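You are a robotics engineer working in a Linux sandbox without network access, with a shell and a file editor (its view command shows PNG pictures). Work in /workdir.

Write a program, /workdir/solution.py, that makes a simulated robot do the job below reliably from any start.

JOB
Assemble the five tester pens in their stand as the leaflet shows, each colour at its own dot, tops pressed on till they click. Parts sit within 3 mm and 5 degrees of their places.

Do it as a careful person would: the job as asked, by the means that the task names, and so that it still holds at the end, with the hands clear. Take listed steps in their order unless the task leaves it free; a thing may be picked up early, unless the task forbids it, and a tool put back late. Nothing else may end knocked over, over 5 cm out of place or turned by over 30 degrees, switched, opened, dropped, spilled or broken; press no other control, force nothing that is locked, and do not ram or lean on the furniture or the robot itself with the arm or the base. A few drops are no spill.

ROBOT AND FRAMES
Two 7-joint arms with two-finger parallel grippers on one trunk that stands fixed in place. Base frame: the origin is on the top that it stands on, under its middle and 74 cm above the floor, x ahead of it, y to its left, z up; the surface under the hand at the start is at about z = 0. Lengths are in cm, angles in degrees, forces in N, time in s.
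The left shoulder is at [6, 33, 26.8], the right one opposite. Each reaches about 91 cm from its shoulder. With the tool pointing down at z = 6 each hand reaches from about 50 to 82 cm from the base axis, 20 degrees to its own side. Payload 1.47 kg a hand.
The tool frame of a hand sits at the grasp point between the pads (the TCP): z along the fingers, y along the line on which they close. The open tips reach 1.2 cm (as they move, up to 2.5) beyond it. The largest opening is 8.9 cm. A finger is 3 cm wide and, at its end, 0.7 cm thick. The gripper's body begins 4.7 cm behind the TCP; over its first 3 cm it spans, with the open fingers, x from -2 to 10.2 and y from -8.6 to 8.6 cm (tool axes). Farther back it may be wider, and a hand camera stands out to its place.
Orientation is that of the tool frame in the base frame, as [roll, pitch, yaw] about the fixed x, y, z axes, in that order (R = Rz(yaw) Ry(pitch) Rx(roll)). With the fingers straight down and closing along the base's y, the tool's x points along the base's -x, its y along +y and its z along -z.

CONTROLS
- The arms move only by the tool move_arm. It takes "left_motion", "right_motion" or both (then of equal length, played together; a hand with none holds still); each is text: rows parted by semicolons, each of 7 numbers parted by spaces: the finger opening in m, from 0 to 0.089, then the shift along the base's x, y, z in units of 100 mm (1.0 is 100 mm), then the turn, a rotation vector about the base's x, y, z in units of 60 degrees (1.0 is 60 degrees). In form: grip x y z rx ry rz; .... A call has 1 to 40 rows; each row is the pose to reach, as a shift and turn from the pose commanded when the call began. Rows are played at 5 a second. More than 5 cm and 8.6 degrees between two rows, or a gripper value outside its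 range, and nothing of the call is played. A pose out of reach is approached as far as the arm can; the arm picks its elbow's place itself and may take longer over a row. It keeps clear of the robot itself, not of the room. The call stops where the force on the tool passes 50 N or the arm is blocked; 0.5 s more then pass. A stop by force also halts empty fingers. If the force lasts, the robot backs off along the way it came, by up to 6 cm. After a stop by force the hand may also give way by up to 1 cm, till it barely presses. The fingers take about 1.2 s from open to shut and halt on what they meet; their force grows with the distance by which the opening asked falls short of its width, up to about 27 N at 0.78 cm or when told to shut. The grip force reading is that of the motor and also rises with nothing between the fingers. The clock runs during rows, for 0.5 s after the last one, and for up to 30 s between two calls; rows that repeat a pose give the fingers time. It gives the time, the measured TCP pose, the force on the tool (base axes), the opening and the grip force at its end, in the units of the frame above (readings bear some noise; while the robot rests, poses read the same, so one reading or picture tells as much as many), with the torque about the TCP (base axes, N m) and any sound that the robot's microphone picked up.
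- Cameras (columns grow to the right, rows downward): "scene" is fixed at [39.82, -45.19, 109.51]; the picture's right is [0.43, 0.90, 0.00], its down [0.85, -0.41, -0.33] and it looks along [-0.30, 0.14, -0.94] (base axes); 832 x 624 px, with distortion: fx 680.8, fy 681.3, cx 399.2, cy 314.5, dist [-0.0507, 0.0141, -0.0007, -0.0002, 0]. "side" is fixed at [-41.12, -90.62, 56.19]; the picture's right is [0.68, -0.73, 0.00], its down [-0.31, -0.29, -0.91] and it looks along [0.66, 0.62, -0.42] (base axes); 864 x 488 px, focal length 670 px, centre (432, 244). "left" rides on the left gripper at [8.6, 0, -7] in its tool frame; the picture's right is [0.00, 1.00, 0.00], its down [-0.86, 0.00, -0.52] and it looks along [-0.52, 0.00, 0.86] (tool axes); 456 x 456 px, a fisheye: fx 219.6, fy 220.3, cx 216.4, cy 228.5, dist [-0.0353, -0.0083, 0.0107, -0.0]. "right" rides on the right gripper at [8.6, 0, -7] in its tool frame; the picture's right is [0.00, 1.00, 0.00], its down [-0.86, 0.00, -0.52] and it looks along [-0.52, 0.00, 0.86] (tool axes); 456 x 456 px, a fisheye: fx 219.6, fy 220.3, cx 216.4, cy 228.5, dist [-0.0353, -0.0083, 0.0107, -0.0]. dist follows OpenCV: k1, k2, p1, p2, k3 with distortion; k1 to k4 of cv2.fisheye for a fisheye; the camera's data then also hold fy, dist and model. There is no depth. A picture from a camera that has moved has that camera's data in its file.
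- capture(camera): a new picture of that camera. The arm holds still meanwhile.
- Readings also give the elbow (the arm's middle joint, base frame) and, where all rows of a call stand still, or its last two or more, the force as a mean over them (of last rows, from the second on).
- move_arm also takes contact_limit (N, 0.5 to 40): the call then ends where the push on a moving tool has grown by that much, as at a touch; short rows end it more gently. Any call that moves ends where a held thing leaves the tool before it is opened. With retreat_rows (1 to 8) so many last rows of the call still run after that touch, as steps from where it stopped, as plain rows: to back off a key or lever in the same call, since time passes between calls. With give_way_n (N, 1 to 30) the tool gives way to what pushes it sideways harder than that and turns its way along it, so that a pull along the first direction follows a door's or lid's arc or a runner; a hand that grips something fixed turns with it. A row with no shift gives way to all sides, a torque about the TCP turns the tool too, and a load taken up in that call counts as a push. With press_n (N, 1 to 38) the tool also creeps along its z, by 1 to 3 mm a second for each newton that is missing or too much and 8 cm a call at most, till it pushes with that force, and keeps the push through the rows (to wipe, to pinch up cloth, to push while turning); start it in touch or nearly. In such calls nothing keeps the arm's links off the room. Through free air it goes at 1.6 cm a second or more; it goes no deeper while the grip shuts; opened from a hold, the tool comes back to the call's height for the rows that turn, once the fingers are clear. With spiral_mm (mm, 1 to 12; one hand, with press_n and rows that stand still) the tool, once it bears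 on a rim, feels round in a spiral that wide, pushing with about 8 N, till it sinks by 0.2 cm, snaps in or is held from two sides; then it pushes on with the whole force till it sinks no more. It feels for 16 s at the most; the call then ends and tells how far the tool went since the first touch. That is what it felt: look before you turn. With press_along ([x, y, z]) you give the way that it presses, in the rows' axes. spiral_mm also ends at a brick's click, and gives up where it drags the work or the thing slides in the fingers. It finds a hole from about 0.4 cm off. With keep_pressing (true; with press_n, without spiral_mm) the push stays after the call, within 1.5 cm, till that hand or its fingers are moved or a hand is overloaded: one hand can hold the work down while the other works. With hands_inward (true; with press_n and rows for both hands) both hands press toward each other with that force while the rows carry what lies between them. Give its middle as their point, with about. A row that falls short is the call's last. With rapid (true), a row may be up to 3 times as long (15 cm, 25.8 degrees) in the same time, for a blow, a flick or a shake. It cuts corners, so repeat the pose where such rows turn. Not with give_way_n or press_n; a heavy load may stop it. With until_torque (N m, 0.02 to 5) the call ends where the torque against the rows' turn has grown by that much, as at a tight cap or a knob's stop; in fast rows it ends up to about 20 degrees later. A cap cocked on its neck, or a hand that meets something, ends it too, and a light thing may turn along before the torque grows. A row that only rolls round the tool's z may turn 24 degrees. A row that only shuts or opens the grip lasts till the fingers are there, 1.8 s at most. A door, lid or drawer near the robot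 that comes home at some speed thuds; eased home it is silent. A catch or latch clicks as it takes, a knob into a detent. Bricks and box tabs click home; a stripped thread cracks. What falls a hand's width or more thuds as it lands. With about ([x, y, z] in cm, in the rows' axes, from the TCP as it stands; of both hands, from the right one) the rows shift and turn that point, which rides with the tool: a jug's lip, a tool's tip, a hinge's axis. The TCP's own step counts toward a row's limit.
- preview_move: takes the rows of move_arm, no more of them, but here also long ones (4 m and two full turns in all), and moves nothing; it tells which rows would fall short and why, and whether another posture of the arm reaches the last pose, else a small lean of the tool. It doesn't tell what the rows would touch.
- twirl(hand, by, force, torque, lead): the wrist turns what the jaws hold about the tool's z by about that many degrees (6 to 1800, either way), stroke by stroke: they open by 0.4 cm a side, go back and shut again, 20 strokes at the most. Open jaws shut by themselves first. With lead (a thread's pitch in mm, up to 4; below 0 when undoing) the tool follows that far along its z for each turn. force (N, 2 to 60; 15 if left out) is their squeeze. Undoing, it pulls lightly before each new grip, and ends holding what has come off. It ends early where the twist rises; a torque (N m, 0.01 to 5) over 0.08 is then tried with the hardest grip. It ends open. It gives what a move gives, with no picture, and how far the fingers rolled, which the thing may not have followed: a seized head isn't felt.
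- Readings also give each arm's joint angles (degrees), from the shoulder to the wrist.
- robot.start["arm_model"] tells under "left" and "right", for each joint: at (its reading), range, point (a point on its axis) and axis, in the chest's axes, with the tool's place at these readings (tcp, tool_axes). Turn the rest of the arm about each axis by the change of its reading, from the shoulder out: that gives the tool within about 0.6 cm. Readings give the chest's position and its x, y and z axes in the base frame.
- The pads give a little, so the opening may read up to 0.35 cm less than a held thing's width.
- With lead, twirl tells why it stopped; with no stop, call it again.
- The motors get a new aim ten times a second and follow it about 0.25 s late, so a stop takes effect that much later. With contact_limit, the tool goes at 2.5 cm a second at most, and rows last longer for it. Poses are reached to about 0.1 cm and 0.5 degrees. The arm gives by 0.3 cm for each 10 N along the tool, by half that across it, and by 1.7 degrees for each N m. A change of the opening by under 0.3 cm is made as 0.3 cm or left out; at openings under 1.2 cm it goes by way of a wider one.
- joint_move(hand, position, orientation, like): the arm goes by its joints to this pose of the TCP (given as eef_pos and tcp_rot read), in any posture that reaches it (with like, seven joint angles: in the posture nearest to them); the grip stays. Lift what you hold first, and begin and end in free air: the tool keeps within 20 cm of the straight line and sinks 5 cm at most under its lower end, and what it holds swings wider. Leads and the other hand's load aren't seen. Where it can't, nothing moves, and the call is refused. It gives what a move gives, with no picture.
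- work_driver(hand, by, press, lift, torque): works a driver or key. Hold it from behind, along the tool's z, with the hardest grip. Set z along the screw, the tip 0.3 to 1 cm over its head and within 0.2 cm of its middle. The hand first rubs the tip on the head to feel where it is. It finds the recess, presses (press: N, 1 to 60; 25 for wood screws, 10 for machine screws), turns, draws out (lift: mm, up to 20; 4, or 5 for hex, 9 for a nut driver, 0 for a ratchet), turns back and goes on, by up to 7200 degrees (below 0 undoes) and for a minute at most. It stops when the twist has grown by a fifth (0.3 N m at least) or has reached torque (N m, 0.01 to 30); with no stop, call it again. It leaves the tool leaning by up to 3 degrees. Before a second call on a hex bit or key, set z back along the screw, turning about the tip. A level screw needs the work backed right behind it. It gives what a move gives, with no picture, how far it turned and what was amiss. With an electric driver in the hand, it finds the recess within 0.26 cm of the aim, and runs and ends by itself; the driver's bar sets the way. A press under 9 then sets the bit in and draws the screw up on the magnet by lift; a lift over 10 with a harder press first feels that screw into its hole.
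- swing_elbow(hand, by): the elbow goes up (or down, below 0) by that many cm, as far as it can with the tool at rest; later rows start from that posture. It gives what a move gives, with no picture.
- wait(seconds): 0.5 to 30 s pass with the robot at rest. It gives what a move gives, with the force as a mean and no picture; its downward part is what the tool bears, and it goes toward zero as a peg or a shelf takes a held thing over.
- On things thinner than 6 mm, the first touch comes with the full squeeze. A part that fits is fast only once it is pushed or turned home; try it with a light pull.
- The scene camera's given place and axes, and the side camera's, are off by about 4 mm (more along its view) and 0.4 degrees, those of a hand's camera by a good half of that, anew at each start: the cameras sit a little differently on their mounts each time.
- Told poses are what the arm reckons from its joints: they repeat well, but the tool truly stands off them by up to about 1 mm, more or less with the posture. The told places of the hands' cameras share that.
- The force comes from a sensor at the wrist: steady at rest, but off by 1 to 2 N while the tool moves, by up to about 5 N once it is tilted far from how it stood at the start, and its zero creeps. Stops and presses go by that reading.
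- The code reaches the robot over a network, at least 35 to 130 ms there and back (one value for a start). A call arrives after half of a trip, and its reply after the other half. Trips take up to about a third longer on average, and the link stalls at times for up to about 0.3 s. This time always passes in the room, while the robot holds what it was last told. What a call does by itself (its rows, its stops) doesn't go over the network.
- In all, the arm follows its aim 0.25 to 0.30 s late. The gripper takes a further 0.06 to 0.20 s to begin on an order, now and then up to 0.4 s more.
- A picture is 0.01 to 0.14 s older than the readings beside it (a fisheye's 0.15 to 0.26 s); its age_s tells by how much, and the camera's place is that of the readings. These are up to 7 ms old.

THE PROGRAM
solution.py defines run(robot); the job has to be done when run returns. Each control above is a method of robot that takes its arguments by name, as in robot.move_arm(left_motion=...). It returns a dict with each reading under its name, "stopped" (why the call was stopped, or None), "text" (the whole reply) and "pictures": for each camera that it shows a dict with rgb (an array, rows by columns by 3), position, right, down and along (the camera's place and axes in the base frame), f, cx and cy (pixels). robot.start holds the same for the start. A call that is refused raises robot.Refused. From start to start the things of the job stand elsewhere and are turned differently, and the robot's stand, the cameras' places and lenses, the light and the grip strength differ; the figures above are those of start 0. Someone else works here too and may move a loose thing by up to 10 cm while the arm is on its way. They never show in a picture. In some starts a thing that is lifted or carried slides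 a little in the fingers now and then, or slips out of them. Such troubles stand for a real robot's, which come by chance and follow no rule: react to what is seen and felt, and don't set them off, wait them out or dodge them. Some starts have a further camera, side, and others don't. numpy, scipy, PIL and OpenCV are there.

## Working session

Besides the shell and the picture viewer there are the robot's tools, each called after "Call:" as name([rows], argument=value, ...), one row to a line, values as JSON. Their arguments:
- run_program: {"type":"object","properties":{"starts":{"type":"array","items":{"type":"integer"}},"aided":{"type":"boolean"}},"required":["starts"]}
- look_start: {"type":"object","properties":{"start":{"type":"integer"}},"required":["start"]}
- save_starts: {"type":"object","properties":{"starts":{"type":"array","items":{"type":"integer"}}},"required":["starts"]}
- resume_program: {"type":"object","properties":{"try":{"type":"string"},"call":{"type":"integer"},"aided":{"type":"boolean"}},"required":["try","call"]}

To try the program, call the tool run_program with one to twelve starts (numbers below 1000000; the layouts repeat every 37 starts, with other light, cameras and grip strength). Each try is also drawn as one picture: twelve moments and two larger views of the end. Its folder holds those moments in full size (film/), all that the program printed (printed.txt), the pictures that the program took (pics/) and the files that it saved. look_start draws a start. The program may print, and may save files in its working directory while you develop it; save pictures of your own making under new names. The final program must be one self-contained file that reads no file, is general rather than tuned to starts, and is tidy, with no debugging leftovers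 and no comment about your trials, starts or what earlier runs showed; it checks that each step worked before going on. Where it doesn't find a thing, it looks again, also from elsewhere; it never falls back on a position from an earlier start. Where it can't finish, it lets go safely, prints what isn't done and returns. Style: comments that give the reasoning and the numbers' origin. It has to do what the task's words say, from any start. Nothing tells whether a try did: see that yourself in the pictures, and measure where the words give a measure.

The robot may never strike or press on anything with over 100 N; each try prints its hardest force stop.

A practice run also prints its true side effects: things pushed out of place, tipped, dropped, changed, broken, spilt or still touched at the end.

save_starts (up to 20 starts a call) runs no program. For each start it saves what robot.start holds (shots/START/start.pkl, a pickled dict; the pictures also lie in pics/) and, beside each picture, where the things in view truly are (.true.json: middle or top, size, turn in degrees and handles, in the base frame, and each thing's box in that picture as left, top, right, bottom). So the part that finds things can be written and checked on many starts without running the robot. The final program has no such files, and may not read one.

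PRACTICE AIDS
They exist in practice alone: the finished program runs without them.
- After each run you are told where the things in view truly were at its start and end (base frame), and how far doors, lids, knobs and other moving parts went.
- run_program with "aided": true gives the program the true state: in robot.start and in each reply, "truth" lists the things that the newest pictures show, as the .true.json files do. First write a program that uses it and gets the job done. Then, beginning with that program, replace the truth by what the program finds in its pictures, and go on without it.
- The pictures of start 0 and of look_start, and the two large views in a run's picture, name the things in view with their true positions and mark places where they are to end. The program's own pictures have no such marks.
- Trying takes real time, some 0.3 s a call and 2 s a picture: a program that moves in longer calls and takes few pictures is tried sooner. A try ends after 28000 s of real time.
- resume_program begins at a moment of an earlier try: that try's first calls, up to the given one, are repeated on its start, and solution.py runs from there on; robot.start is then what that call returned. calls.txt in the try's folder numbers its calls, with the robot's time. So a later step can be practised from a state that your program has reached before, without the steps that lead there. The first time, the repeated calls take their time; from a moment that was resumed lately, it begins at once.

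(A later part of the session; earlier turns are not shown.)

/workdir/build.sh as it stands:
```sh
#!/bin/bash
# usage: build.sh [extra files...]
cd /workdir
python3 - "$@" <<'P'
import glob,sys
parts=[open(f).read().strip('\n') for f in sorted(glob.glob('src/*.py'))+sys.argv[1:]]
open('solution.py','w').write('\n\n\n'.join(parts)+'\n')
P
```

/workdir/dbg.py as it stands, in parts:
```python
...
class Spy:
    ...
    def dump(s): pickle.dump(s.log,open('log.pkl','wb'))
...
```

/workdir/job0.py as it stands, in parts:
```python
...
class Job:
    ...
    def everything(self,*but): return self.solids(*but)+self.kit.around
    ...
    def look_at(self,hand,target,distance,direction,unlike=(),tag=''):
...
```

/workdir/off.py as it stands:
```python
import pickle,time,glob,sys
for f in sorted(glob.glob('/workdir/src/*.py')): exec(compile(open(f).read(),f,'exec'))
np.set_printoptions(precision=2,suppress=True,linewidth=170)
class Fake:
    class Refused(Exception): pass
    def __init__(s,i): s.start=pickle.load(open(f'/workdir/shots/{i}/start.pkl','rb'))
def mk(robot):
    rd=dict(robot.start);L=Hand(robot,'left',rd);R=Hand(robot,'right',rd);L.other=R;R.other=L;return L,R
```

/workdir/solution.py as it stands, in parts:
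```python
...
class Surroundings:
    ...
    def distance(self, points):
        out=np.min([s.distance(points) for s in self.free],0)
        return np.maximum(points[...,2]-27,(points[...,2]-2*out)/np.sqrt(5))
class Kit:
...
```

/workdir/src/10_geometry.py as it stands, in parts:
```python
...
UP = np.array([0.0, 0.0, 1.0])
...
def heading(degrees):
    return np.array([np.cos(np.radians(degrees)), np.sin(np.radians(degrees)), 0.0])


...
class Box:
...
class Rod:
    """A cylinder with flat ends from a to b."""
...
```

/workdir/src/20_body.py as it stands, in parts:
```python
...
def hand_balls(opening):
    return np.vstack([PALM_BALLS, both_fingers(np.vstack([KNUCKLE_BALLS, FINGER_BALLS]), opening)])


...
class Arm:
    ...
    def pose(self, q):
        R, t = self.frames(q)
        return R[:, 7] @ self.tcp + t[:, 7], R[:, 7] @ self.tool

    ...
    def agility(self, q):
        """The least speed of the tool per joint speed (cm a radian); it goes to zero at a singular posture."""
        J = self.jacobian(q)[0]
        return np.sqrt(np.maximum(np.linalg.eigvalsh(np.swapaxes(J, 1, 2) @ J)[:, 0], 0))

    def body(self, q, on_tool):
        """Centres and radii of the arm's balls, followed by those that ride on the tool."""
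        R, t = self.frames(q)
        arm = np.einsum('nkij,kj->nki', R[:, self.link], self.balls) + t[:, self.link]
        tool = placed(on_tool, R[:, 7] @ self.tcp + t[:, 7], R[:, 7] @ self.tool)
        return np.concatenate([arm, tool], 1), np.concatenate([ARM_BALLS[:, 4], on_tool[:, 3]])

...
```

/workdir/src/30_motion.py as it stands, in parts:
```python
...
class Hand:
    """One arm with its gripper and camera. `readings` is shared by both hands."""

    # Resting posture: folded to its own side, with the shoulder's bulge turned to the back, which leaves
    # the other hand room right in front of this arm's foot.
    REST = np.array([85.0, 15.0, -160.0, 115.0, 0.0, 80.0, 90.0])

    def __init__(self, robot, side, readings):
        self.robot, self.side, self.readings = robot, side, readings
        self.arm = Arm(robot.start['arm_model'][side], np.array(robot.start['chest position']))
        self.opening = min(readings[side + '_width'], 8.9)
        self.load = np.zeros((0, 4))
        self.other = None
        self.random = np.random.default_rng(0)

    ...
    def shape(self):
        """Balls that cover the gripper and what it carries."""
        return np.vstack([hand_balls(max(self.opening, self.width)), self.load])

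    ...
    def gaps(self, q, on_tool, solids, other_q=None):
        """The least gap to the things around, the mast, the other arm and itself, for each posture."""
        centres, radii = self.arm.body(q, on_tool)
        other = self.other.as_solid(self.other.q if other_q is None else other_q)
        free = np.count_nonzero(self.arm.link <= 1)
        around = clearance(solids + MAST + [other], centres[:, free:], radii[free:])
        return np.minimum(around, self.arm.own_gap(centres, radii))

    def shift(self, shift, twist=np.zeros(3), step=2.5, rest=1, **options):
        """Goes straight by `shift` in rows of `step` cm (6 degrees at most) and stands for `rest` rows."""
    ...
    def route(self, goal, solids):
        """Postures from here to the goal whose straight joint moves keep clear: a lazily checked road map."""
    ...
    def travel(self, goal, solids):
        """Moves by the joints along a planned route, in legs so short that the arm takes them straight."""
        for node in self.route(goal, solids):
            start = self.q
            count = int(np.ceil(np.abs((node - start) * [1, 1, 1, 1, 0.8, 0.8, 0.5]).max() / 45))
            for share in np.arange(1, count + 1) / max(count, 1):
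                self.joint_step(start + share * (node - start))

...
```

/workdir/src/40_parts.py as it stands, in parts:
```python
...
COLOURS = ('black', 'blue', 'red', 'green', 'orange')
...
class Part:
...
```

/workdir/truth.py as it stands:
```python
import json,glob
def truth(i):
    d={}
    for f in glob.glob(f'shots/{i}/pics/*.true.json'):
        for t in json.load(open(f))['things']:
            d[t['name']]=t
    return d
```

View /workdir/v/a.png

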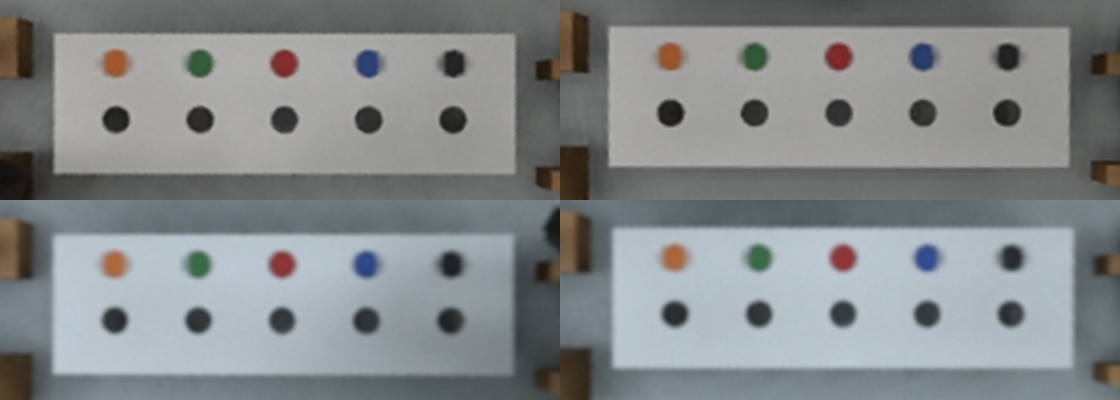

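```bash
cd /workdir && python3 - <<'E'
import re
s=open('src/30_motion.py').read()
a=s.index("    # Resting posture");b=s.index("    def __init__(self, robot, side")
s=s[:a]+"""    # Resting posture: drawn back over its own foot with the hand 65 cm up, above the other arm's work.
    REST = np.array([0.0, -45.0, 0.0, 105.0, 0.0, 45.0, 0.0])

"""+s[b:]
open('src/30_motion.py','w').write(s)
E
cat > aid.py <<'E'
class Surroundings:
    def __init__(self, low, room): self.low,self.room=low,room; self.feet=[Rod([6,33,-200],[6,33,200],16),Rod([6,-33,-200],[6,-33,200],16)]
    def distance(self, points):
        feet=np.min([s.distance(points) for s in self.feet],0)
        out=np.minimum(feet,self.low.distance(points))
        return np.minimum(np.maximum(points[...,2]-27,(points[...,2]-2*out)/np.sqrt(5)),-np.minimum(feet,self.room.distance(points)))
class Kit:
    def __init__(s,t):
        t={v['name']:v for v in t}
        bl=[v for k,v in t.items() if 'pen barrel' in k]
        off={'blue':34.5,'orange':30.3,'red':26.1,'black':21.9,'green':17.7}
        Sx=np.median([v['centre'][0] for v in bl])-1.1;Sy=np.median([v['centre'][1]-off[v['name'].split()[0]] for v in bl])
        s.S=np.array([Sx,Sy,0]);I=np.eye(3)
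        s.floors=[Box([0,0,-5.3],I,[400,400,10]),Box([Sx+1,Sy,0.15],I,[17.2,75,0.9])]
        s.fixtures=[Box([Sx,Sy,3.4],I,[7,23,5]),Box([Sx+4.7,Sy-26,3.15],I,[3.6,21,4.5]),Box([Sx-3.2,Sy-26,1.7],I,[3.5,20.8,1.6]),
          Box([Sx+1.1-3.2,Sy+26.1,1.6],I,[1.2,21,1.7]),Box([Sx+1.1+3.2,Sy+26.1,1.6],I,[1.2,21,1.7])]
        s.around=[Surroundings(Box([Sx+10.5-50,Sy,0],I,[100,99,400]),Box([Sx+37-50,Sy+57-100,0],I,[100,200,400]))]
        s.holes={c:np.array([Sx+.75,Sy+8.4-4.2*i,5.9]) for i,c in enumerate(COLOURS)}
        s.bay=np.array([Sx+1.1,Sy+26.1,0.9])
def truth_parts(t):
    parts={}
    for v in t:
        k=v['name'];w=k.split();c=np.array(v['centre'])
        if 'pen barrel' in k: parts['barrel',w[0]]=Part('barrel',w[0],c-5.9*(UP if v['tilt']<20 else heading(v['yaw']+90)),UP if v['tilt']<20 else heading(v['yaw']+90))
        elif 'refill' in k: parts['refill',w[1]]=Part('refill',w[1],c-[0,0,5.25],[0,0,1])
        elif 'pen top' in k:
            a=UP if v['tilt']<20 else heading(v['yaw']+90)
            if v['tilt']>=20: c[2]=1.55 if c[2]>1.2 else .65
            parts['top',w[0]]=Part('top',w[0],c-1.8*a,a)
    return parts
E
cat > t8.py <<'E'
from tw import *
exec(open('aid.py').read())
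L,R=mk(Fake(0));print(L.arm.low,L.arm.high)
for h in(L,R):
    c,r=h.arm.body(Hand.REST,hand_balls(8.9));print(h.arm.pose(Hand.REST),(c[0]-r[:,None]).min(0),(c[0]+r[:,None]).max(0),h.arm.agility(Hand.REST))
for i in range(0,37,3):
    L,R=mk(Fake(i));k=Kit(list(truth(i).values()));s=k.floors+k.fixtures+k.around
    t=time.time();o=[]
    for h in(R,L):
        o.append((h.gaps(np.array([h.q,Hand.REST]),h.shape(),s),len(h.route(Hand.REST,s))));h.readings[h.side+'_joint angles']=Hand.REST
    print(i,o,round(time.time()-t,2))
E
python3 t8.py
```

```text
[-175. -116. -175.   -3. -175.  -95. -175.] [175. 118. 175. 181. 175. 178. 175.]
(array([[40.59, 33.  , 76.01]]), array([[[ 0.26,  0.  ,  0.97],
        [-0.  , -1.  ,  0.  ],
        [ 0.97, -0.  , -0.26]]])) [-16.01  20.3   -2.71] [42.23 44.7  89.72] [8.54]
(array([[ 40.59, -32.99,  76.01]]), array([[[ 0.26, -0.  ,  0.97],
        [ 0.  , -1.  , -0.  ],
        [ 0.97,  0.  , -0.26]]])) [-16.01 -44.7   -2.71] [ 42.23 -20.3   89.71] [8.54]
0 [(array([-1.62, 15.56]), 1), (array([ 6.71, -2.2 ]), 2)] 0.39
3 [(array([ 0.54, 16.17]), 1), (array([ 6.15, -2.2 ]), 2)] 0.32
6 [(array([11.46, 16.19]), 1), (array([14.01, 16.19]), 1)] 0.02
9 [(array([ 6.41, 15.58]), 1), (array([ 4.2, -2.2]), 2)] 0.41
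12 [(array([ 7.43, 17.51]), 1), (array([1.74, 2.81]), 2)] 0.16
15 [(array([ 3.4 , 17.51]), 1), (array([ 1.9 , -6.99]), 1)] 0.02
18 [(array([ 4.41, 17.5 ]), 1), (array([ 6.33, -2.2 ]), 2)] 0.25
21 [(array([-0.43, 15.56]), 1), (array([11.49,  7.79]), 2)] 0.06
24 [(array([ 5.48, 15.57]), 1), (array([ 7.62, 15.56]), 1)] 0.02
27 [(array([ 3.36, 17.51]), 1), (array([ 1.78, -6.97]), 1)] 0.02
30 [(array([ 3.36, 17.5 ]), 1), (array([ 4.74, -2.2 ]), 2)] 0.22
33 [(array([ 7.37, 15.56]), 1), (array([ 1.4, -7. ]), 1)] 0.02
36 [(array([ 6.7, 17.5]), 1), (array([ 7.47, -2.2 ]), 2)] 0.35
```

```bash
cd /workdir && sed -i 's/REST = np.array(\[0.0, -45.0, 0.0, 105.0, 0.0, 45.0, 0.0\])/REST = np.array([20.0, -45.0, 0.0, 95.0, 0.0, 30.0, 0.0])/' src/30_motion.py && sed -i 's/Sy+57-100/Sy+61-100/' aid.py && python3 t8.py | cut -c1-150
```

```text
[-175. -116. -175.   -3. -175.  -95. -175.] [175. 118. 175. 181. 175. 178. 175.]
(array([[31.6 , 23.68, 90.94]]), array([[[-0.16, -0.34,  0.93],
        [ 0.06, -0.94, -0.34],
        [ 0.98, -0.  ,  0.17]]])) [-15.84  16.32  -2.71] [ 34.85  50.   101.28] [8.24]
(array([[ 31.59, -23.68,  90.94]]), array([[[-0.16,  0.34,  0.93],
        [-0.06, -0.94,  0.34],
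        [ 0.98,  0.  ,  0.17]]])) [-15.84 -49.99  -2.71] [ 34.84 -16.31 101.27] [8.24]
0 [(array([-1.62, 17.12]), 1), (array([ 6.71, -3.5 ]), 1)] 0.04
3 [(array([ 0.54, 16.34]), 1), (array([ 8.56, -3.49]), 1)] 0.04
6 [(array([11.46, 16.36]), 1), (array([14.01, 16.36]), 1)] 0.04
9 [(array([ 6.41, 17.12]), 1), (array([ 4.2, -3.5]), 1)] 0.04
12 [(array([ 7.43, 17.14]), 1), (array([1.74, 1.51]), 1)] 0.03
15 [(array([ 3.4 , 17.12]), 1), (array([ 1.9 , -6.99]), 1)] 0.04
18 [(array([ 4.41, 17.12]), 1), (array([ 8.48, -3.5 ]), 1)] 0.03
21 [(array([-0.43, 17.11]), 1), (array([14.22,  6.49]), 1)] 0.04
24 [(array([ 5.48, 17.08]), 1), (array([ 7.62, 16.51]), 1)] 0.03
27 [(array([ 3.36, 17.13]), 1), (array([ 5.78, -6.97]), 1)] 0.03
30 [(array([ 3.36, 17.13]), 1), (array([ 6.73, -3.49]), 1)] 0.03
33 [(array([ 7.37, 17.11]), 1), (array([ 4.11, -7.  ]), 1)] 0.03
36 [(array([ 6.7, 17.1]), 1), (array([ 8.25, -3.49]), 1)] 0.03
```

```bash
cd /workdir && sed -i 's/REST = np.array(\[20.0, -45.0, 0.0, 95.0, 0.0, 30.0, 0.0\])/REST = np.array([15.0, -45.0, 0.0, 105.0, 0.0, 40.0, 0.0])/' src/30_motion.py && python3 - <<'E'
s=open('aid.py').read()
s=s.replace("def __init__(self, low, room): self.low,self.room=low,room;","def __init__(self, low): self.low=low;")
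s=s.replace("return np.minimum(np.maximum(points[...,2]-27,(points[...,2]-2*out)/np.sqrt(5)),-np.minimum(feet,self.room.distance(points)))","return np.maximum(points[...,2]-27,(points[...,2]-2*out)/np.sqrt(5))")
s=s.replace("Box([Sx+10.5-50,Sy,0],I,[100,99,400]),Box([Sx+37-50,Sy+61-100,0],I,[100,200,400]))]","Box([Sx+10.5-50,Sy,0],I,[100,99,400])),Box([Sx+37+50,0,0],I,[100,400,400]),Box([Sx-3+50,Sy+61+50,0],I,[100,100,400]),Box([0,62+50,0],I,[400,100,400])]")
open('aid.py','w').write(s)
E
python3 t8.py | cut -c1-150
cat > exp.py <<'E'
def run(robot):
    r=Spy(robot,False);job=Job(r);L,Rh=job.hands;S=job.kit.S;A=np.array
    try:
        for h in job.hands:
            if h.position[2]<33: h.shift((33-h.position[2])*UP)
        job.look_at(L,A([28,4,0]),44,-UP,tag='over');job.look_at(L,A([28,-14,0]),44,-UP,tag='over')
        for h in (L,Rh):
            seen=[]
            for d in([0,0,-1],[0,.6,-1],[0,-.6,-1],[0,0,-1]):
                v=job.look_at(h,S+[0,0,5.9],20,d,seen,'stand')
                if v: seen.append(v['R'])
            for u in((-17,-27,-38) if h is Rh else (20,32)):
                job.look_at(h,S+[0.5,u,0.9],25,-UP,tag='bay')
        job.look_at(Rh,S+[-4,-26,0.9],25,[0.25,0,-1],tag='tops')
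        job.look_at(L,S+[-4,-26,0.9],27,[0,-.4,-1],tag='tops')
        L.travel(Hand.REST,job.everything())
    except Trouble as e: print('TROUBLE',e)
    print(r.n,'calls',len(r.log))
    r.dump()
E
./build.sh dbg.py aid.py job0.py exp.py
```

```text
[-175. -116. -175.   -3. -175.  -95. -175.] [175. 118. 175. 181. 175. 178. 175.]
(array([[39.24, 24.1 , 78.26]]), array([[[ 0.17, -0.26,  0.95],
        [-0.04, -0.97, -0.25],
        [ 0.98, -0.  , -0.17]]])) [-16.07  16.06  -2.71] [42.09 48.76 91.44] [8.58]
(array([[ 39.23, -24.09,  78.25]]), array([[[ 0.17,  0.26,  0.95],
        [ 0.05, -0.97,  0.25],
        [ 0.98,  0.  , -0.17]]])) [-16.07 -48.76  -2.71] [ 42.09 -16.05  91.44] [8.58]
0 [(array([-1.62, 15.14]), 1), (array([6.71, 5.43]), 1)] 0.03
3 [(array([ 0.54, 18.75]), 1), (array([13.94, 10.84]), 1)] 0.03
6 [(array([11.46, 17.08]), 1), (array([14.01, 13.25]), 1)] 0.03
9 [(array([ 6.41, 15.72]), 1), (array([4.2 , 5.43]), 1)] 0.03
12 [(array([ 7.43, 19.14]), 1), (array([ 1.74, 11.75]), 1)] 0.03
15 [(array([ 3.4 , 19.13]), 1), (array([1.9 , 3.82]), 2)] 0.12
18 [(array([ 4.41, 19.12]), 1), (array([9.02, 7.39]), 1)] 0.03
21 [(array([-0.43, 14.97]), 1), (array([14.22, 13.22]), 1)] 0.03
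24 [(array([ 5.48, 15.71]), 1), (array([ 7.62, 13.25]), 1)] 0.03
27 [(array([ 3.36, 15.39]), 1), (array([7.37, 3.81]), 1)] 0.03
30 [(array([ 3.36, 14.64]), 1), (array([10.85,  7.37]), 1)] 0.02
33 [(array([ 7.37, 15.71]), 1), (array([4.3 , 0.57]), 1)] 0.03
36 [(array([ 6.7 , 15.71]), 1), (array([10.78,  7.39]), 1)] 0.03
```

Call:
run_program(starts=[37,44,51,57,62,67,69,70,52,54,56,65], aided=true)

```text
start 37: the program ran to its end; ended at 81 s after 65 calls; force stops 0; side effects: none; picture: runs/022_start37/film.png
truly, at the start (base frame, cm): black pen barrel middle [21.9, 7.4, 2.7], turned -90.0 degrees; bare black refill middle [25.5, -36.3, 6.6], turned -90.0 degrees; blue pen barrel middle [21.9, 20.0, 2.7], turned -90.0 degrees; bare blue refill middle [25.5, -48.8, 6.6], turned -90.0 degrees; red pen barrel middle [21.9, 11.6, 2.7], turned -90.0 degrees; bare red refill middle [25.5, -40.4, 6.6], turned -90.0 degrees; green pen barrel middle [21.9, 3.2, 2.7], turned -90.0 degrees; bare green refill middle [25.5, -32.1, 6.6], turned -90.0 degrees; orange pen barrel middle [21.9, 15.8, 2.7], turned -90.0 degrees; bare orange refill middle [25.5, -44.6, 6.6], turned -90.0 degrees; black pen top middle [22.9, -38.9, 1.5], turned 17.0 degrees; blue pen top middle [23.0, -47.9, 1.5], turned -16.0 degrees; red pen top middle [26.1, -54.4, 0.8], turned -112.0 degrees; green pen top middle [18.4, -26.7, 1.5], turned 93.0 degrees; orange pen top middle [21.0, -28.6, 1.5], turned 160.0 degrees; tester pen leaflet middle [48.6, -21.7, 13.3], turned -87.0 degrees
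truly, at the end (base frame, cm): black pen barrel middle [21.9, 7.4, 2.7], turned -90.0 degrees; bare black refill middle [25.5, -36.3, 6.6], turned -90.0 degrees; blue pen barrel middle [21.9, 20.0, 2.7], turned -90.0 degrees; bare blue refill middle [25.5, -48.8, 6.6], turned -90.0 degrees; red pen barrel middle [21.9, 11.6, 2.7], turned -90.0 degrees; bare red refill middle [25.5, -40.4, 6.6], turned -90.0 degrees; green pen barrel middle [21.9, 3.2, 2.7], turned -90.0 degrees; bare green refill middle [25.5, -32.1, 6.6], turned -90.0 degrees; orange pen barrel middle [21.9, 15.8, 2.7], turned -90.0 degrees; bare orange refill middle [25.5, -44.6, 6.6], turned -90.0 degrees; black pen top middle [22.9, -38.9, 1.5], turned 17.0 degrees; blue pen top middle [23.0, -47.9, 1.5], turned -16.0 degrees; red pen top middle [26.1, -54.4, 0.8], turned -112.0 degrees; green pen top middle [18.4, -26.7, 1.5], turned 93.0 degrees; orange pen top middle [21.0, -28.6, 1.5], turned 160.0 degrees
no view tops
65 calls 16

start 44: the program ran to its end; ended at 93 s after 71 calls; force stops 0; side effects: none; picture: runs/022_start44/film.png
truly, at the start (base frame, cm): black pen barrel middle [21.9, 12.4, 2.7], turned -90.0 degrees; bare black refill middle [25.5, -31.4, 6.6], turned -90.0 degrees; blue pen barrel middle [21.9, 25.0, 2.7], turned -90.0 degrees; bare blue refill middle [25.5, -43.8, 6.6], turned -90.0 degrees; red pen barrel middle [21.9, 16.6, 2.7], turned -90.0 degrees; bare red refill middle [25.5, -35.4, 6.6], turned -90.0 degrees; green pen barrel middle [21.9, 8.2, 2.7], turned -90.0 degrees; bare green refill middle [25.5, -27.2, 6.6], turned -90.0 degrees; orange pen barrel middle [21.9, 20.8, 2.7], turned -90.0 degrees; bare orange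 refill middle [25.5, -39.7, 6.6], turned -90.0 degrees; black pen top middle [17.6, -35.5, 3.5], turned -90.0 degrees; blue pen top middle [22.8, -41.2, 1.5], turned -15.0 degrees; red pen top middle [22.2, -45.1, 1.5], turned -5.0 degrees; green pen top middle [17.6, -27.1, 3.5], turned -90.0 degrees; orange pen top middle [15.0, -32.1, 1.5], turned -4.0 degrees; tester pen leaflet middle [43.4, -20.0, 13.3], turned -89.0 degrees
truly, at the end (base frame, cm): black pen barrel middle [21.9, 12.4, 2.7], turned -90.0 degrees; bare black refill middle [25.5, -31.4, 6.6], turned -90.0 degrees; blue pen barrel middle [21.9, 25.0, 2.7], turned -90.0 degrees; bare blue refill middle [25.5, -43.8, 6.6], turned -90.0 degrees; red pen barrel middle [21.9, 16.6, 2.7], turned -90.0 degrees; bare red refill middle [25.5, -35.4, 6.6], turned -90.0 degrees; green pen barrel middle [21.9, 8.2, 2.7], turned -90.0 degrees; bare green refill middle [25.5, -27.2, 6.6], turned -90.0 degrees; orange pen barrel middle [21.9, 20.8, 2.7], turned -90.0 degrees; bare orange refill middle [25.5, -39.7, 6.6], turned -90.0 degrees; black pen top middle [17.6, -35.5, 3.5], turned -90.0 degrees; blue pen top middle [22.8, -41.2, 1.5], turned -15.0 degrees; red pen top middle [22.2, -45.1, 1.5], turned -5.0 degrees; green pen top middle [17.6, -27.1, 3.5], turned -90.0 degrees; orange pen top middle [15.0, -32.1, 1.5], turned -4.0 degrees
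no view tops
71 calls 16

start 51: the program ran to its end; ended at 84 s after 68 calls; force stops 0; side effects: none; picture: runs/022_start51/film.png
truly, at the start (base frame, cm): black pen barrel middle [31.9, 27.4, 2.7], turned -90.0 degrees; bare black refill middle [35.5, -16.3, 6.6], turned -90.0 degrees; blue pen barrel middle [31.9, 40.0, 2.7], turned -90.0 degrees; bare blue refill middle [35.5, -28.8, 6.6], turned -90.0 degrees; red pen barrel middle [31.9, 31.6, 2.7], turned -90.0 degrees; bare red refill middle [35.5, -20.4, 6.6], turned -90.0 degrees; green pen barrel middle [31.9, 23.2, 2.7], turned -90.0 degrees; bare green refill middle [35.5, -12.1, 6.6], turned -90.0 degrees; orange pen barrel middle [31.9, 35.8, 2.7], turned -90.0 degrees; bare orange refill middle [35.5, -24.6, 6.6], turned -90.0 degrees; black pen top middle [31.3, -21.6, 1.5], turned -33.0 degrees; blue pen top middle [25.1, -23.9, 1.5], turned -6.0 degrees; red pen top middle [24.6, -28.4, 1.5], turned -27.0 degrees; green pen top middle [27.6, -12.1, 3.5], turned -90.0 degrees; orange pen top middle [27.6, -16.3, 3.5], turned -90.0 degrees; pen tester stand middle [30.8, 5.5, 3.4], turned -90.0 degrees
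truly, at the end (base frame, cm): black pen barrel middle [31.9, 27.4, 2.7], turned -90.0 degrees; bare black refill middle [35.5, -16.3, 6.6], turned -90.0 degrees; blue pen barrel middle [31.9, 40.0, 2.7], turned -90.0 degrees; bare blue refill middle [35.5, -28.8, 6.6], turned -90.0 degrees; red pen barrel middle [31.9, 31.6, 2.7], turned -90.0 degrees; bare red refill middle [35.5, -20.4, 6.6], turned -90.0 degrees; green pen barrel middle [31.9, 23.2, 2.7], turned -90.0 degrees; bare green refill middle [35.5, -12.1, 6.6], turned -90.0 degrees; orange pen barrel middle [31.9, 35.8, 2.7], turned -90.0 degrees; bare orange refill middle [35.5, -24.6, 6.6], turned -90.0 degrees; black pen top middle [31.3, -21.6, 1.5], turned -33.0 degrees; blue pen top middle [25.1, -23.9, 1.5], turned -6.0 degrees; red pen top middle [24.6, -28.4, 1.5], turned -27.0 degrees; green pen top middle [27.6, -12.1, 3.5], turned -90.0 degrees; orange pen top middle [27.6, -16.3, 3.5], turned -90.0 degrees
68 calls 17

start 57: the program ran to its end; ended at 84 s after 69 calls; force stops 0; side effects: none; picture: runs/022_start57/film.png
truly, at the start (base frame, cm): black pen barrel middle [26.9, 7.4, 2.7], turned -90.0 degrees; bare black refill middle [30.5, -36.4, 6.6], turned -90.0 degrees; blue pen barrel middle [26.9, 20.0, 2.7], turned -90.0 degrees; bare blue refill middle [30.5, -48.8, 6.6], turned -90.0 degrees; red pen barrel middle [26.9, 11.6, 2.7], turned -90.0 degrees; bare red refill middle [30.5, -40.4, 6.6], turned -90.0 degrees; green pen barrel middle [26.9, 3.2, 2.7], turned -90.0 degrees; bare green refill middle [30.5, -32.2, 6.6], turned -90.0 degrees; orange pen barrel middle [26.9, 15.8, 2.7], turned -90.0 degrees; bare orange refill middle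 [30.5, -44.7, 6.6], turned -90.0 degrees; black pen top middle [22.6, -40.5, 3.5], turned -90.0 degrees; blue pen top middle [26.1, -44.1, 1.5], turned 12.0 degrees; red pen top middle [27.1, -47.9, 1.5], turned 57.0 degrees; green pen top middle [22.6, -32.1, 3.5], turned -90.0 degrees; orange pen top middle [22.6, -36.3, 3.5], turned -90.0 degrees; blue letter tile middle [8.8, -83.9, 4.1], turned -90.0 degrees
truly, at the end (base frame, cm): black pen barrel middle [26.9, 7.4, 2.7], turned -90.0 degrees; bare black refill middle [30.5, -36.4, 6.6], turned -90.0 degrees; blue pen barrel middle [26.9, 20.0, 2.7], turned -90.0 degrees; bare blue refill middle [30.5, -48.8, 6.6], turned -90.0 degrees; red pen barrel middle [26.9, 11.6, 2.7], turned -90.0 degrees; bare red refill middle [30.5, -40.4, 6.6], turned -90.0 degrees; green pen barrel middle [26.9, 3.2, 2.7], turned -90.0 degrees; bare green refill middle [30.5, -32.2, 6.6], turned -90.0 degrees; orange pen barrel middle [26.9, 15.8, 2.7], turned -90.0 degrees; bare orange refill middle [30.5, -44.7, 6.6], turned -90.0 degrees; black pen top middle [22.6, -40.5, 3.5], turned -90.0 degrees; blue pen top middle [26.1, -44.1, 1.5], turned 12.0 degrees; red pen top middle [27.1, -47.9, 1.5], turned 57.0 degrees; green pen top middle [22.6, -32.1, 3.5], turned -90.0 degrees; orange pen top middle [22.6, -36.3, 3.5], turned -90.0 degrees
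69 calls 17

start 62: the program ran to its end; ended at 73 s after 63 calls; force stops 0; side effects: none; picture: runs/022_start62/film.png
truly, at the start (base frame, cm): black pen barrel middle [21.9, 2.4, 2.7], turned -90.0 degrees; bare black refill middle [25.5, -41.4, 6.6], turned -90.0 degrees; blue pen barrel middle [21.9, 15.0, 2.7], turned -90.0 degrees; bare blue refill middle [25.5, -53.8, 6.6], turned -90.0 degrees; red pen barrel middle [21.9, 6.6, 2.7], turned -90.0 degrees; bare red refill middle [25.5, -45.4, 6.6], turned -90.0 degrees; green pen barrel middle [21.9, -1.8, 2.7], turned -90.0 degrees; bare green refill middle [25.5, -37.2, 6.6], turned -90.0 degrees; orange pen barrel middle [21.9, 10.8, 2.7], turned -90.0 degrees; bare orange refill middle [25.5, -49.7, 6.6], turned -90.0 degrees; black pen top middle [23.0, -48.0, 1.5], turned 31.0 degrees; blue pen top middle [17.6, -49.7, 3.5], turned -90.0 degrees; red pen top middle [22.5, -51.5, 1.5], turned 123.0 degrees; green pen top middle [17.6, -37.1, 3.5], turned -90.0 degrees; orange pen top middle [21.2, -43.0, 1.5], turned 42.0 degrees; sign post middle [9.8, -91.7, 7.0], turned -90.0 degrees
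truly, at the end (base frame, cm): black pen barrel middle [21.9, 2.4, 2.7], turned -90.0 degrees; bare black refill middle [25.5, -41.4, 6.6], turned -90.0 degrees; blue pen barrel middle [21.9, 15.0, 2.7], turned -90.0 degrees; bare blue refill middle [25.5, -53.8, 6.6], turned -90.0 degrees; red pen barrel middle [21.9, 6.6, 2.7], turned -90.0 degrees; bare red refill middle [25.5, -45.4, 6.6], turned -90.0 degrees; green pen barrel middle [21.9, -1.8, 2.7], turned -90.0 degrees; bare green refill middle [25.5, -37.2, 6.6], turned -90.0 degrees; orange pen barrel middle [21.9, 10.8, 2.7], turned -90.0 degrees; bare orange refill middle [25.5, -49.7, 6.6], turned -90.0 degrees; black pen top middle [23.0, -48.0, 1.5], turned 31.0 degrees; blue pen top middle [17.6, -49.7, 3.5], turned -90.0 degrees; red pen top middle [22.5, -51.5, 1.5], turned 123.0 degrees; green pen top middle [17.6, -37.1, 3.5], turned -90.0 degrees; orange pen top middle [21.2, -43.0, 1.5], turned 42.0 degrees; practice cloth middle [16.0, -73.8, 1.5], its own corners [[7.3, -67.1, 2.0], [5.2, -80.6, 0.2], [23.8, -79.4, 1.2], [25.8, -69.1, 0.1]], 31% lying open
no view tops
63 calls 16

start 67: the program ran to its end; ended at 84 s after 68 calls; force stops 0; side effects: none; picture: runs/022_start67/film.png
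truly, at the start (base frame, cm): black pen barrel middle [26.9, 7.4, 2.7], turned -90.0 degrees; bare black refill middle [30.5, -36.4, 6.6], turned -90.0 degrees; blue pen barrel middle [26.9, 20.0, 2.7], turned -90.0 degrees; bare blue refill middle [30.5, -48.8, 6.6], turned -90.0 degrees; red pen barrel middle [26.9, 11.6, 2.7], turned -90.0 degrees; bare red refill middle [30.5, -40.4, 6.6], turned -90.0 degrees; green pen barrel middle [26.9, 3.2, 2.7], turned -90.0 degrees; bare green refill middle [30.5, -32.2, 6.6], turned -90.0 degrees; orange pen barrel middle [26.9, 15.8, 2.7], turned -90.0 degrees; bare orange refill middle [30.5, -44.7, 6.6], turned -90.0 degrees; black pen top middle [27.7, -41.9, 1.5], turned -22.0 degrees; blue pen top middle [28.0, -45.1, 1.5], turned -14.0 degrees; red pen top middle [25.3, -52.3, 1.5], turned 72.0 degrees; green pen top middle [22.6, -32.1, 3.5], turned -90.0 degrees; orange pen top middle [19.9, -36.7, 1.5], turned -11.0 degrees; tester pen leaflet middle [48.8, -5.3, 13.3], turned -88.0 degrees
truly, at the end (base frame, cm): black pen barrel middle [26.9, 7.4, 2.7], turned -90.0 degrees; bare black refill middle [30.5, -36.4, 6.6], turned -90.0 degrees; blue pen barrel middle [26.9, 20.0, 2.7], turned -90.0 degrees; bare blue refill middle [30.5, -48.8, 6.6], turned -90.0 degrees; red pen barrel middle [26.9, 11.6, 2.7], turned -90.0 degrees; bare red refill middle [30.5, -40.4, 6.6], turned -90.0 degrees; green pen barrel middle [26.9, 3.2, 2.7], turned -90.0 degrees; bare green refill middle [30.5, -32.2, 6.6], turned -90.0 degrees; orange pen barrel middle [26.9, 15.8, 2.7], turned -90.0 degrees; bare orange refill middle [30.5, -44.7, 6.6], turned -90.0 degrees; black pen top middle [27.7, -41.9, 1.5],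 turned -22.0 degrees; blue pen top middle [28.0, -45.1, 1.5], turned -14.0 degrees; red pen top middle [25.3, -52.3, 1.5], turned 72.0 degrees; green pen top middle [22.6, -32.1, 3.5], turned -90.0 degrees; orange pen top middle [19.9, -36.7, 1.5], turned -11.0 degrees
68 calls 17

start 69: the program ran to its end; ended at 95 s after 74 calls; force stops 0; side effects: none; picture: runs/022_start69/film.png
truly, at the start (base frame, cm): black pen barrel middle [21.9, 27.4, 2.7], turned -90.0 degrees; bare black refill middle [25.5, -16.3, 6.6], turned -90.0 degrees; blue pen barrel middle [21.9, 40.0, 2.7], turned -90.0 degrees; bare blue refill middle [25.5, -28.8, 6.6], turned -90.0 degrees; red pen barrel middle [21.9, 31.6, 2.7], turned -90.0 degrees; bare red refill middle [25.5, -20.4, 6.6], turned -90.0 degrees; green pen barrel middle [21.9, 23.2, 2.7], turned -90.0 degrees; bare green refill middle [25.5, -12.1, 6.6], turned -90.0 degrees; orange pen barrel middle [21.9, 35.8, 2.7], turned -90.0 degrees; bare orange refill middle [25.5, -24.6, 6.6], turned -90.0 degrees; black pen top middle [21.5, -20.1, 1.5], turned -45.0 degrees; blue pen top middle [22.2, -23.1, 1.5], turned -38.0 degrees; red pen top middle [15.0, -25.0, 1.5], turned -15.0 degrees; green pen top middle [17.6, -12.1, 3.5], turned -90.0 degrees; orange pen top middle [17.6, -16.3, 3.5], turned -90.0 degrees; tester pen leaflet middle [49.4, 2.8, 13.3], turned -91.0 degrees
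truly, at the end (base frame, cm): black pen barrel middle [21.9, 27.4, 2.7], turned -90.0 degrees; bare black refill middle [25.5, -16.3, 6.6], turned -90.0 degrees; blue pen barrel middle [21.9, 40.0, 2.7], turned -90.0 degrees; bare blue refill middle [25.5, -28.8, 6.6], turned -90.0 degrees; red pen barrel middle [21.9, 31.6, 2.7], turned -90.0 degrees; bare red refill middle [25.5, -20.4, 6.6], turned -90.0 degrees; green pen barrel middle [21.9, 23.2, 2.7], turned -90.0 degrees; bare green refill middle [25.5, -12.1, 6.6], turned -90.0 degrees; orange pen barrel middle [21.9, 35.8, 2.7], turned -90.0 degrees; bare orange refill middle [25.5, -24.6, 6.6], turned -90.0 degrees; black pen top middle [21.5, -20.1, 1.5], turned -45.0 degrees; blue pen top middle [22.2, -23.1, 1.5], turned -38.0 degrees; red pen top middle [15.0, -25.0, 1.5], turned -15.0 degrees; green pen top middle [17.6, -12.1, 3.5], turned -90.0 degrees; orange pen top middle [17.6, -16.3, 3.5], turned -90.0 degrees
74 calls 17

start 70: the program ran to its end; ended at 80 s after 65 calls; force stops 0; side effects: none; picture: runs/022_start70/film.png
truly, at the start (base frame, cm): black pen barrel middle [21.9, 2.4, 2.7], turned -90.0 degrees; bare black refill middle [25.5, -41.3, 6.6], turned -90.0 degrees; blue pen barrel middle [21.9, 15.0, 2.7], turned -90.0 degrees; bare blue refill middle [25.5, -53.8, 6.6], turned -90.0 degrees; red pen barrel middle [21.9, 6.6, 2.7], turned -90.0 degrees; bare red refill middle [25.5, -45.4, 6.6], turned -90.0 degrees; green pen barrel middle [21.9, -1.8, 2.7], turned -90.0 degrees; bare green refill middle [25.5, -37.1, 6.6], turned -90.0 degrees; orange pen barrel middle [21.9, 10.8, 2.7], turned -90.0 degrees; bare orange refill middle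 [25.5, -49.6, 6.6], turned -90.0 degrees; black pen top middle [21.0, -49.6, 1.5], turned 26.0 degrees; blue pen top middle [22.9, -51.1, 1.5], turned -2.0 degrees; red pen top middle [23.6, -61.8, 0.6], turned -107.0 degrees; green pen top middle [18.0, -33.3, 1.5], turned 46.0 degrees; orange pen top middle [14.6, -41.0, 1.5], turned -30.0 degrees; tester pen leaflet middle [45.5, -11.8, 13.3], turned -93.0 degrees
truly, at the end (base frame, cm): black pen barrel middle [21.9, 2.4, 2.7], turned -90.0 degrees; bare black refill middle [25.5, -41.3, 6.6], turned -90.0 degrees; blue pen barrel middle [21.9, 15.0, 2.7], turned -90.0 degrees; bare blue refill middle [25.5, -53.8, 6.6], turned -90.0 degrees; red pen barrel middle [21.9, 6.6, 2.7], turned -90.0 degrees; bare red refill middle [25.5, -45.4, 6.6], turned -90.0 degrees; green pen barrel middle [21.9, -1.8, 2.7], turned -90.0 degrees; bare green refill middle [25.5, -37.1, 6.6], turned -90.0 degrees; orange pen barrel middle [21.9, 10.8, 2.7], turned -90.0 degrees; bare orange refill middle [25.5, -49.6, 6.6], turned -90.0 degrees; black pen top middle [21.0, -49.6, 1.5], turned 26.0 degrees; blue pen top middle [22.9, -51.1, 1.5], turned -2.0 degrees; red pen top middle [23.6, -61.8, 0.6], turned -107.0 degrees; green pen top middle [18.0, -33.3, 1.5], turned 46.0 degrees; orange pen top middle [14.6, -41.0, 1.5], turned -30.0 degrees; practice cloth middle [16.0, -73.8, 1.5], its own corners [[7.3, -67.1, 2.0], [5.3, -80.6, 0.2], [23.8, -79.4, 1.2], [25.8, -69.1, 0.1]], 31% lying open
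no view tops
65 calls 16

start 52: the program ran to its end; ended at 84 s after 69 calls; force stops 0; side effects: none; picture: runs/022_start52/film.png
truly, at the start (base frame, cm): black pen barrel middle [26.9, 2.4, 2.7], turned -90.0 degrees; bare black refill middle [30.5, -41.3, 6.6], turned -90.0 degrees; blue pen barrel middle [26.9, 15.0, 2.7], turned -90.0 degrees; bare blue refill middle [30.5, -53.8, 6.6], turned -90.0 degrees; red pen barrel middle [26.9, 6.6, 2.7], turned -90.0 degrees; bare red refill middle [30.5, -45.4, 6.6], turned -90.0 degrees; green pen barrel middle [26.9, -1.8, 2.7], turned -90.0 degrees; bare green refill middle [30.5, -37.1, 6.6], turned -90.0 degrees; orange pen barrel middle [26.9, 10.8, 2.7], turned -90.0 degrees; bare orange refill middle [30.5, -49.6, 6.6], turned -90.0 degrees; black pen top middle [26.1, -46.6, 1.5], turned -24.0 degrees; blue pen top middle [25.8, -51.1, 1.5], turned -40.0 degrees; red pen top middle [30.5, -59.0, 0.6], turned 67.0 degrees; green pen top middle [22.0, -33.2, 1.5], turned 52.0 degrees; orange pen top middle [22.6, -41.3, 3.5], turned -90.0 degrees; tester pen leaflet middle [51.5, -20.1, 13.3], turned -85.0 degrees
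truly, at the end (base frame, cm): black pen barrel middle [26.9, 2.4, 2.7], turned -90.0 degrees; bare black refill middle [30.5, -41.3, 6.6], turned -90.0 degrees; blue pen barrel middle [26.9, 15.0, 2.7], turned -90.0 degrees; bare blue refill middle [30.5, -53.8, 6.6], turned -90.0 degrees; red pen barrel middle [26.9, 6.6, 2.7], turned -90.0 degrees; bare red refill middle [30.5, -45.4, 6.6], turned -90.0 degrees; green pen barrel middle [26.9, -1.8, 2.7], turned -90.0 degrees; bare green refill middle [30.5, -37.1, 6.6], turned -90.0 degrees; orange pen barrel middle [26.9, 10.8, 2.7], turned -90.0 degrees; bare orange refill middle [30.5, -49.6, 6.6], turned -90.0 degrees; black pen top middle [26.1, -46.6, 1.5], turned -24.0 degrees; blue pen top middle [25.8, -51.1, 1.5], turned -40.0 degrees; red pen top middle [30.5, -59.0, 0.6], turned 67.0 degrees; green pen top middle [22.0, -33.2, 1.5], turned 52.0 degrees; orange pen top middle [22.6, -41.3, 3.5], turned -90.0 degrees
69 calls 17

start 54: the program ran to its end; ended at 79 s after 64 calls; force stops 0; side effects: none; picture: runs/022_start54/film.png
truly, at the start (base frame, cm): black pen barrel middle [21.9, 7.4, 2.7], turned -90.0 degrees; bare black refill middle [25.5, -36.3, 6.6], turned -90.0 degrees; blue pen barrel middle [21.9, 20.0, 2.7], turned -90.0 degrees; bare blue refill middle [25.5, -48.8, 6.6], turned -90.0 degrees; red pen barrel middle [21.9, 11.6, 2.7], turned -90.0 degrees; bare red refill middle [25.5, -40.4, 6.6], turned -90.0 degrees; green pen barrel middle [21.9, 3.2, 2.7], turned -90.0 degrees; bare green refill middle [25.5, -32.1, 6.6], turned -90.0 degrees; orange pen barrel middle [21.9, 15.8, 2.7], turned -90.0 degrees; bare orange refill middle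 [25.5, -44.6, 6.6], turned -90.0 degrees; black pen top middle [17.6, -40.5, 3.5], turned -90.0 degrees; blue pen top middle [21.0, -42.5, 1.5], turned -2.0 degrees; red pen top middle [15.6, -56.0, 0.6], turned -129.0 degrees; green pen top middle [14.9, -31.6, 1.5], turned -2.0 degrees; orange pen top middle [21.5, -37.9, 1.5], turned -46.0 degrees; tester pen leaflet middle [45.1, -7.2, 13.3], turned -95.0 degrees
truly, at the end (base frame, cm): black pen barrel middle [21.9, 7.4, 2.7], turned -90.0 degrees; bare black refill middle [25.5, -36.3, 6.6], turned -90.0 degrees; blue pen barrel middle [21.9, 20.0, 2.7], turned -90.0 degrees; bare blue refill middle [25.5, -48.8, 6.6], turned -90.0 degrees; red pen barrel middle [21.9, 11.6, 2.7], turned -90.0 degrees; bare red refill middle [25.5, -40.4, 6.6], turned -90.0 degrees; green pen barrel middle [21.9, 3.2, 2.7], turned -90.0 degrees; bare green refill middle [25.5, -32.1, 6.6], turned -90.0 degrees; orange pen barrel middle [21.9, 15.8, 2.7], turned -90.0 degrees; bare orange refill middle [25.5, -44.6, 6.6], turned -90.0 degrees; black pen top middle [17.6, -40.5, 3.5], turned -90.0 degrees; blue pen top middle [21.0, -42.5, 1.5], turned -2.0 degrees; red pen top middle [15.6, -56.0, 0.6], turned -129.0 degrees; green pen top middle [14.9, -31.6, 1.5], turned -2.0 degrees; orange pen top middle [21.5, -37.9, 1.5], turned -46.0 degrees
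no view tops
64 calls 16

start 56: the program ran to its end; ended at 87 s after 70 calls; force stops 0; side effects: none; picture: runs/022_start56/film.png
truly, at the start (base frame, cm): black pen barrel middle [21.9, 12.4, 2.7], turned -90.0 degrees; bare black refill middle [25.5, -31.4, 6.6], turned -90.0 degrees; blue pen barrel middle [21.9, 25.0, 2.7], turned -90.0 degrees; bare blue refill middle [25.5, -43.8, 6.6], turned -90.0 degrees; red pen barrel middle [21.9, 16.6, 2.7], turned -90.0 degrees; bare red refill middle [25.5, -35.4, 6.6], turned -90.0 degrees; green pen barrel middle [21.9, 8.2, 2.7], turned -90.0 degrees; bare green refill middle [25.5, -27.2, 6.6], turned -90.0 degrees; orange pen barrel middle [21.9, 20.8, 2.7], turned -90.0 degrees; bare orange refill middle [25.5, -39.7, 6.6], turned -90.0 degrees; black pen top middle [14.8, -38.0, 1.5], turned -13.0 degrees; blue pen top middle [15.3, -46.4, 1.5], turned 39.0 degrees; red pen top middle [23.7, -49.7, 0.6], turned -120.0 degrees; green pen top middle [17.6, -27.1, 3.5], turned -90.0 degrees; orange pen top middle [17.6, -31.3, 3.5], turned -90.0 degrees; tester pen leaflet middle [48.7, -17.7, 13.3], turned -89.0 degrees
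truly, at the end (base frame, cm): black pen barrel middle [21.9, 12.4, 2.7], turned -90.0 degrees; bare black refill middle [25.5, -31.4, 6.6], turned -90.0 degrees; blue pen barrel middle [21.9, 25.0, 2.7], turned -90.0 degrees; bare blue refill middle [25.5, -43.8, 6.6], turned -90.0 degrees; red pen barrel middle [21.9, 16.6, 2.7], turned -90.0 degrees; bare red refill middle [25.5, -35.4, 6.6], turned -90.0 degrees; green pen barrel middle [21.9, 8.2, 2.7], turned -90.0 degrees; bare green refill middle [25.5, -27.2, 6.6], turned -90.0 degrees; orange pen barrel middle [21.9, 20.8, 2.7], turned -90.0 degrees; bare orange refill middle [25.5, -39.7, 6.6], turned -90.0 degrees; black pen top middle [14.8, -38.0, 1.5], turned -13.0 degrees; blue pen top middle [15.3, -46.4, 1.5], turned 39.0 degrees; red pen top middle [23.7, -49.7, 0.6], turned -120.0 degrees; green pen top middle [17.6, -27.1, 3.5], turned -90.0 degrees; orange pen top middle [17.6, -31.3, 3.5], turned -90.0 degrees
no view tops
70 calls 16

start 65: the program ran to its end; ended at 77 s after 63 calls; force stops 0; side effects: none; picture: runs/022_start65/film.png
truly, at the start (base frame, cm): black pen barrel middle [21.9, 17.4, 2.7], turned -90.0 degrees; bare black refill middle [25.5, -26.4, 6.6], turned -90.0 degrees; blue pen barrel middle [21.9, 30.0, 2.7], turned -90.0 degrees; bare blue refill middle [25.5, -38.8, 6.6], turned -90.0 degrees; red pen barrel middle [21.9, 21.6, 2.7], turned -90.0 degrees; bare red refill middle [25.5, -30.4, 6.6], turned -90.0 degrees; green pen barrel middle [21.9, 13.2, 2.7], turned -90.0 degrees; bare green refill middle [25.5, -22.2, 6.6], turned -90.0 degrees; orange pen barrel middle [21.9, 25.8, 2.7], turned -90.0 degrees; bare orange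 refill middle [25.5, -34.7, 6.6], turned -90.0 degrees; black pen top middle [17.6, -30.5, 3.5], turned -90.0 degrees; blue pen top middle [21.2, -32.1, 1.5], turned -5.0 degrees; red pen top middle [20.8, -35.3, 1.5], turned 15.0 degrees; green pen top middle [14.7, -23.1, 1.5], turned -31.0 degrees; orange pen top middle [17.6, -26.3, 3.5], turned -90.0 degrees; sign post middle [9.8, -76.7, 7.0], turned -90.0 degrees
truly, at the end (base frame, cm): black pen barrel middle [21.9, 17.4, 2.7], turned -90.0 degrees; bare black refill middle [25.5, -26.4, 6.6], turned -90.0 degrees; blue pen barrel middle [21.9, 30.0, 2.7], turned -90.0 degrees; bare blue refill middle [25.5, -38.8, 6.6], turned -90.0 degrees; red pen barrel middle [21.9, 21.6, 2.7], turned -90.0 degrees; bare red refill middle [25.5, -30.4, 6.6], turned -90.0 degrees; green pen barrel middle [21.9, 13.2, 2.7], turned -90.0 degrees; bare green refill middle [25.5, -22.2, 6.6], turned -90.0 degrees; orange pen barrel middle [21.9, 25.8, 2.7], turned -90.0 degrees; bare orange refill middle [25.5, -34.7, 6.6], turned -90.0 degrees; black pen top middle [17.6, -30.5, 3.5], turned -90.0 degrees; blue pen top middle [21.2, -32.1, 1.5], turned -5.0 degrees; red pen top middle [20.8, -35.3, 1.5], turned 15.0 degrees; green pen top middle [14.7, -23.1, 1.5], turned -31.0 degrees; orange pen top middle [17.6, -26.3, 3.5], turned -90.0 degrees
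no view tops
63 calls 16
```

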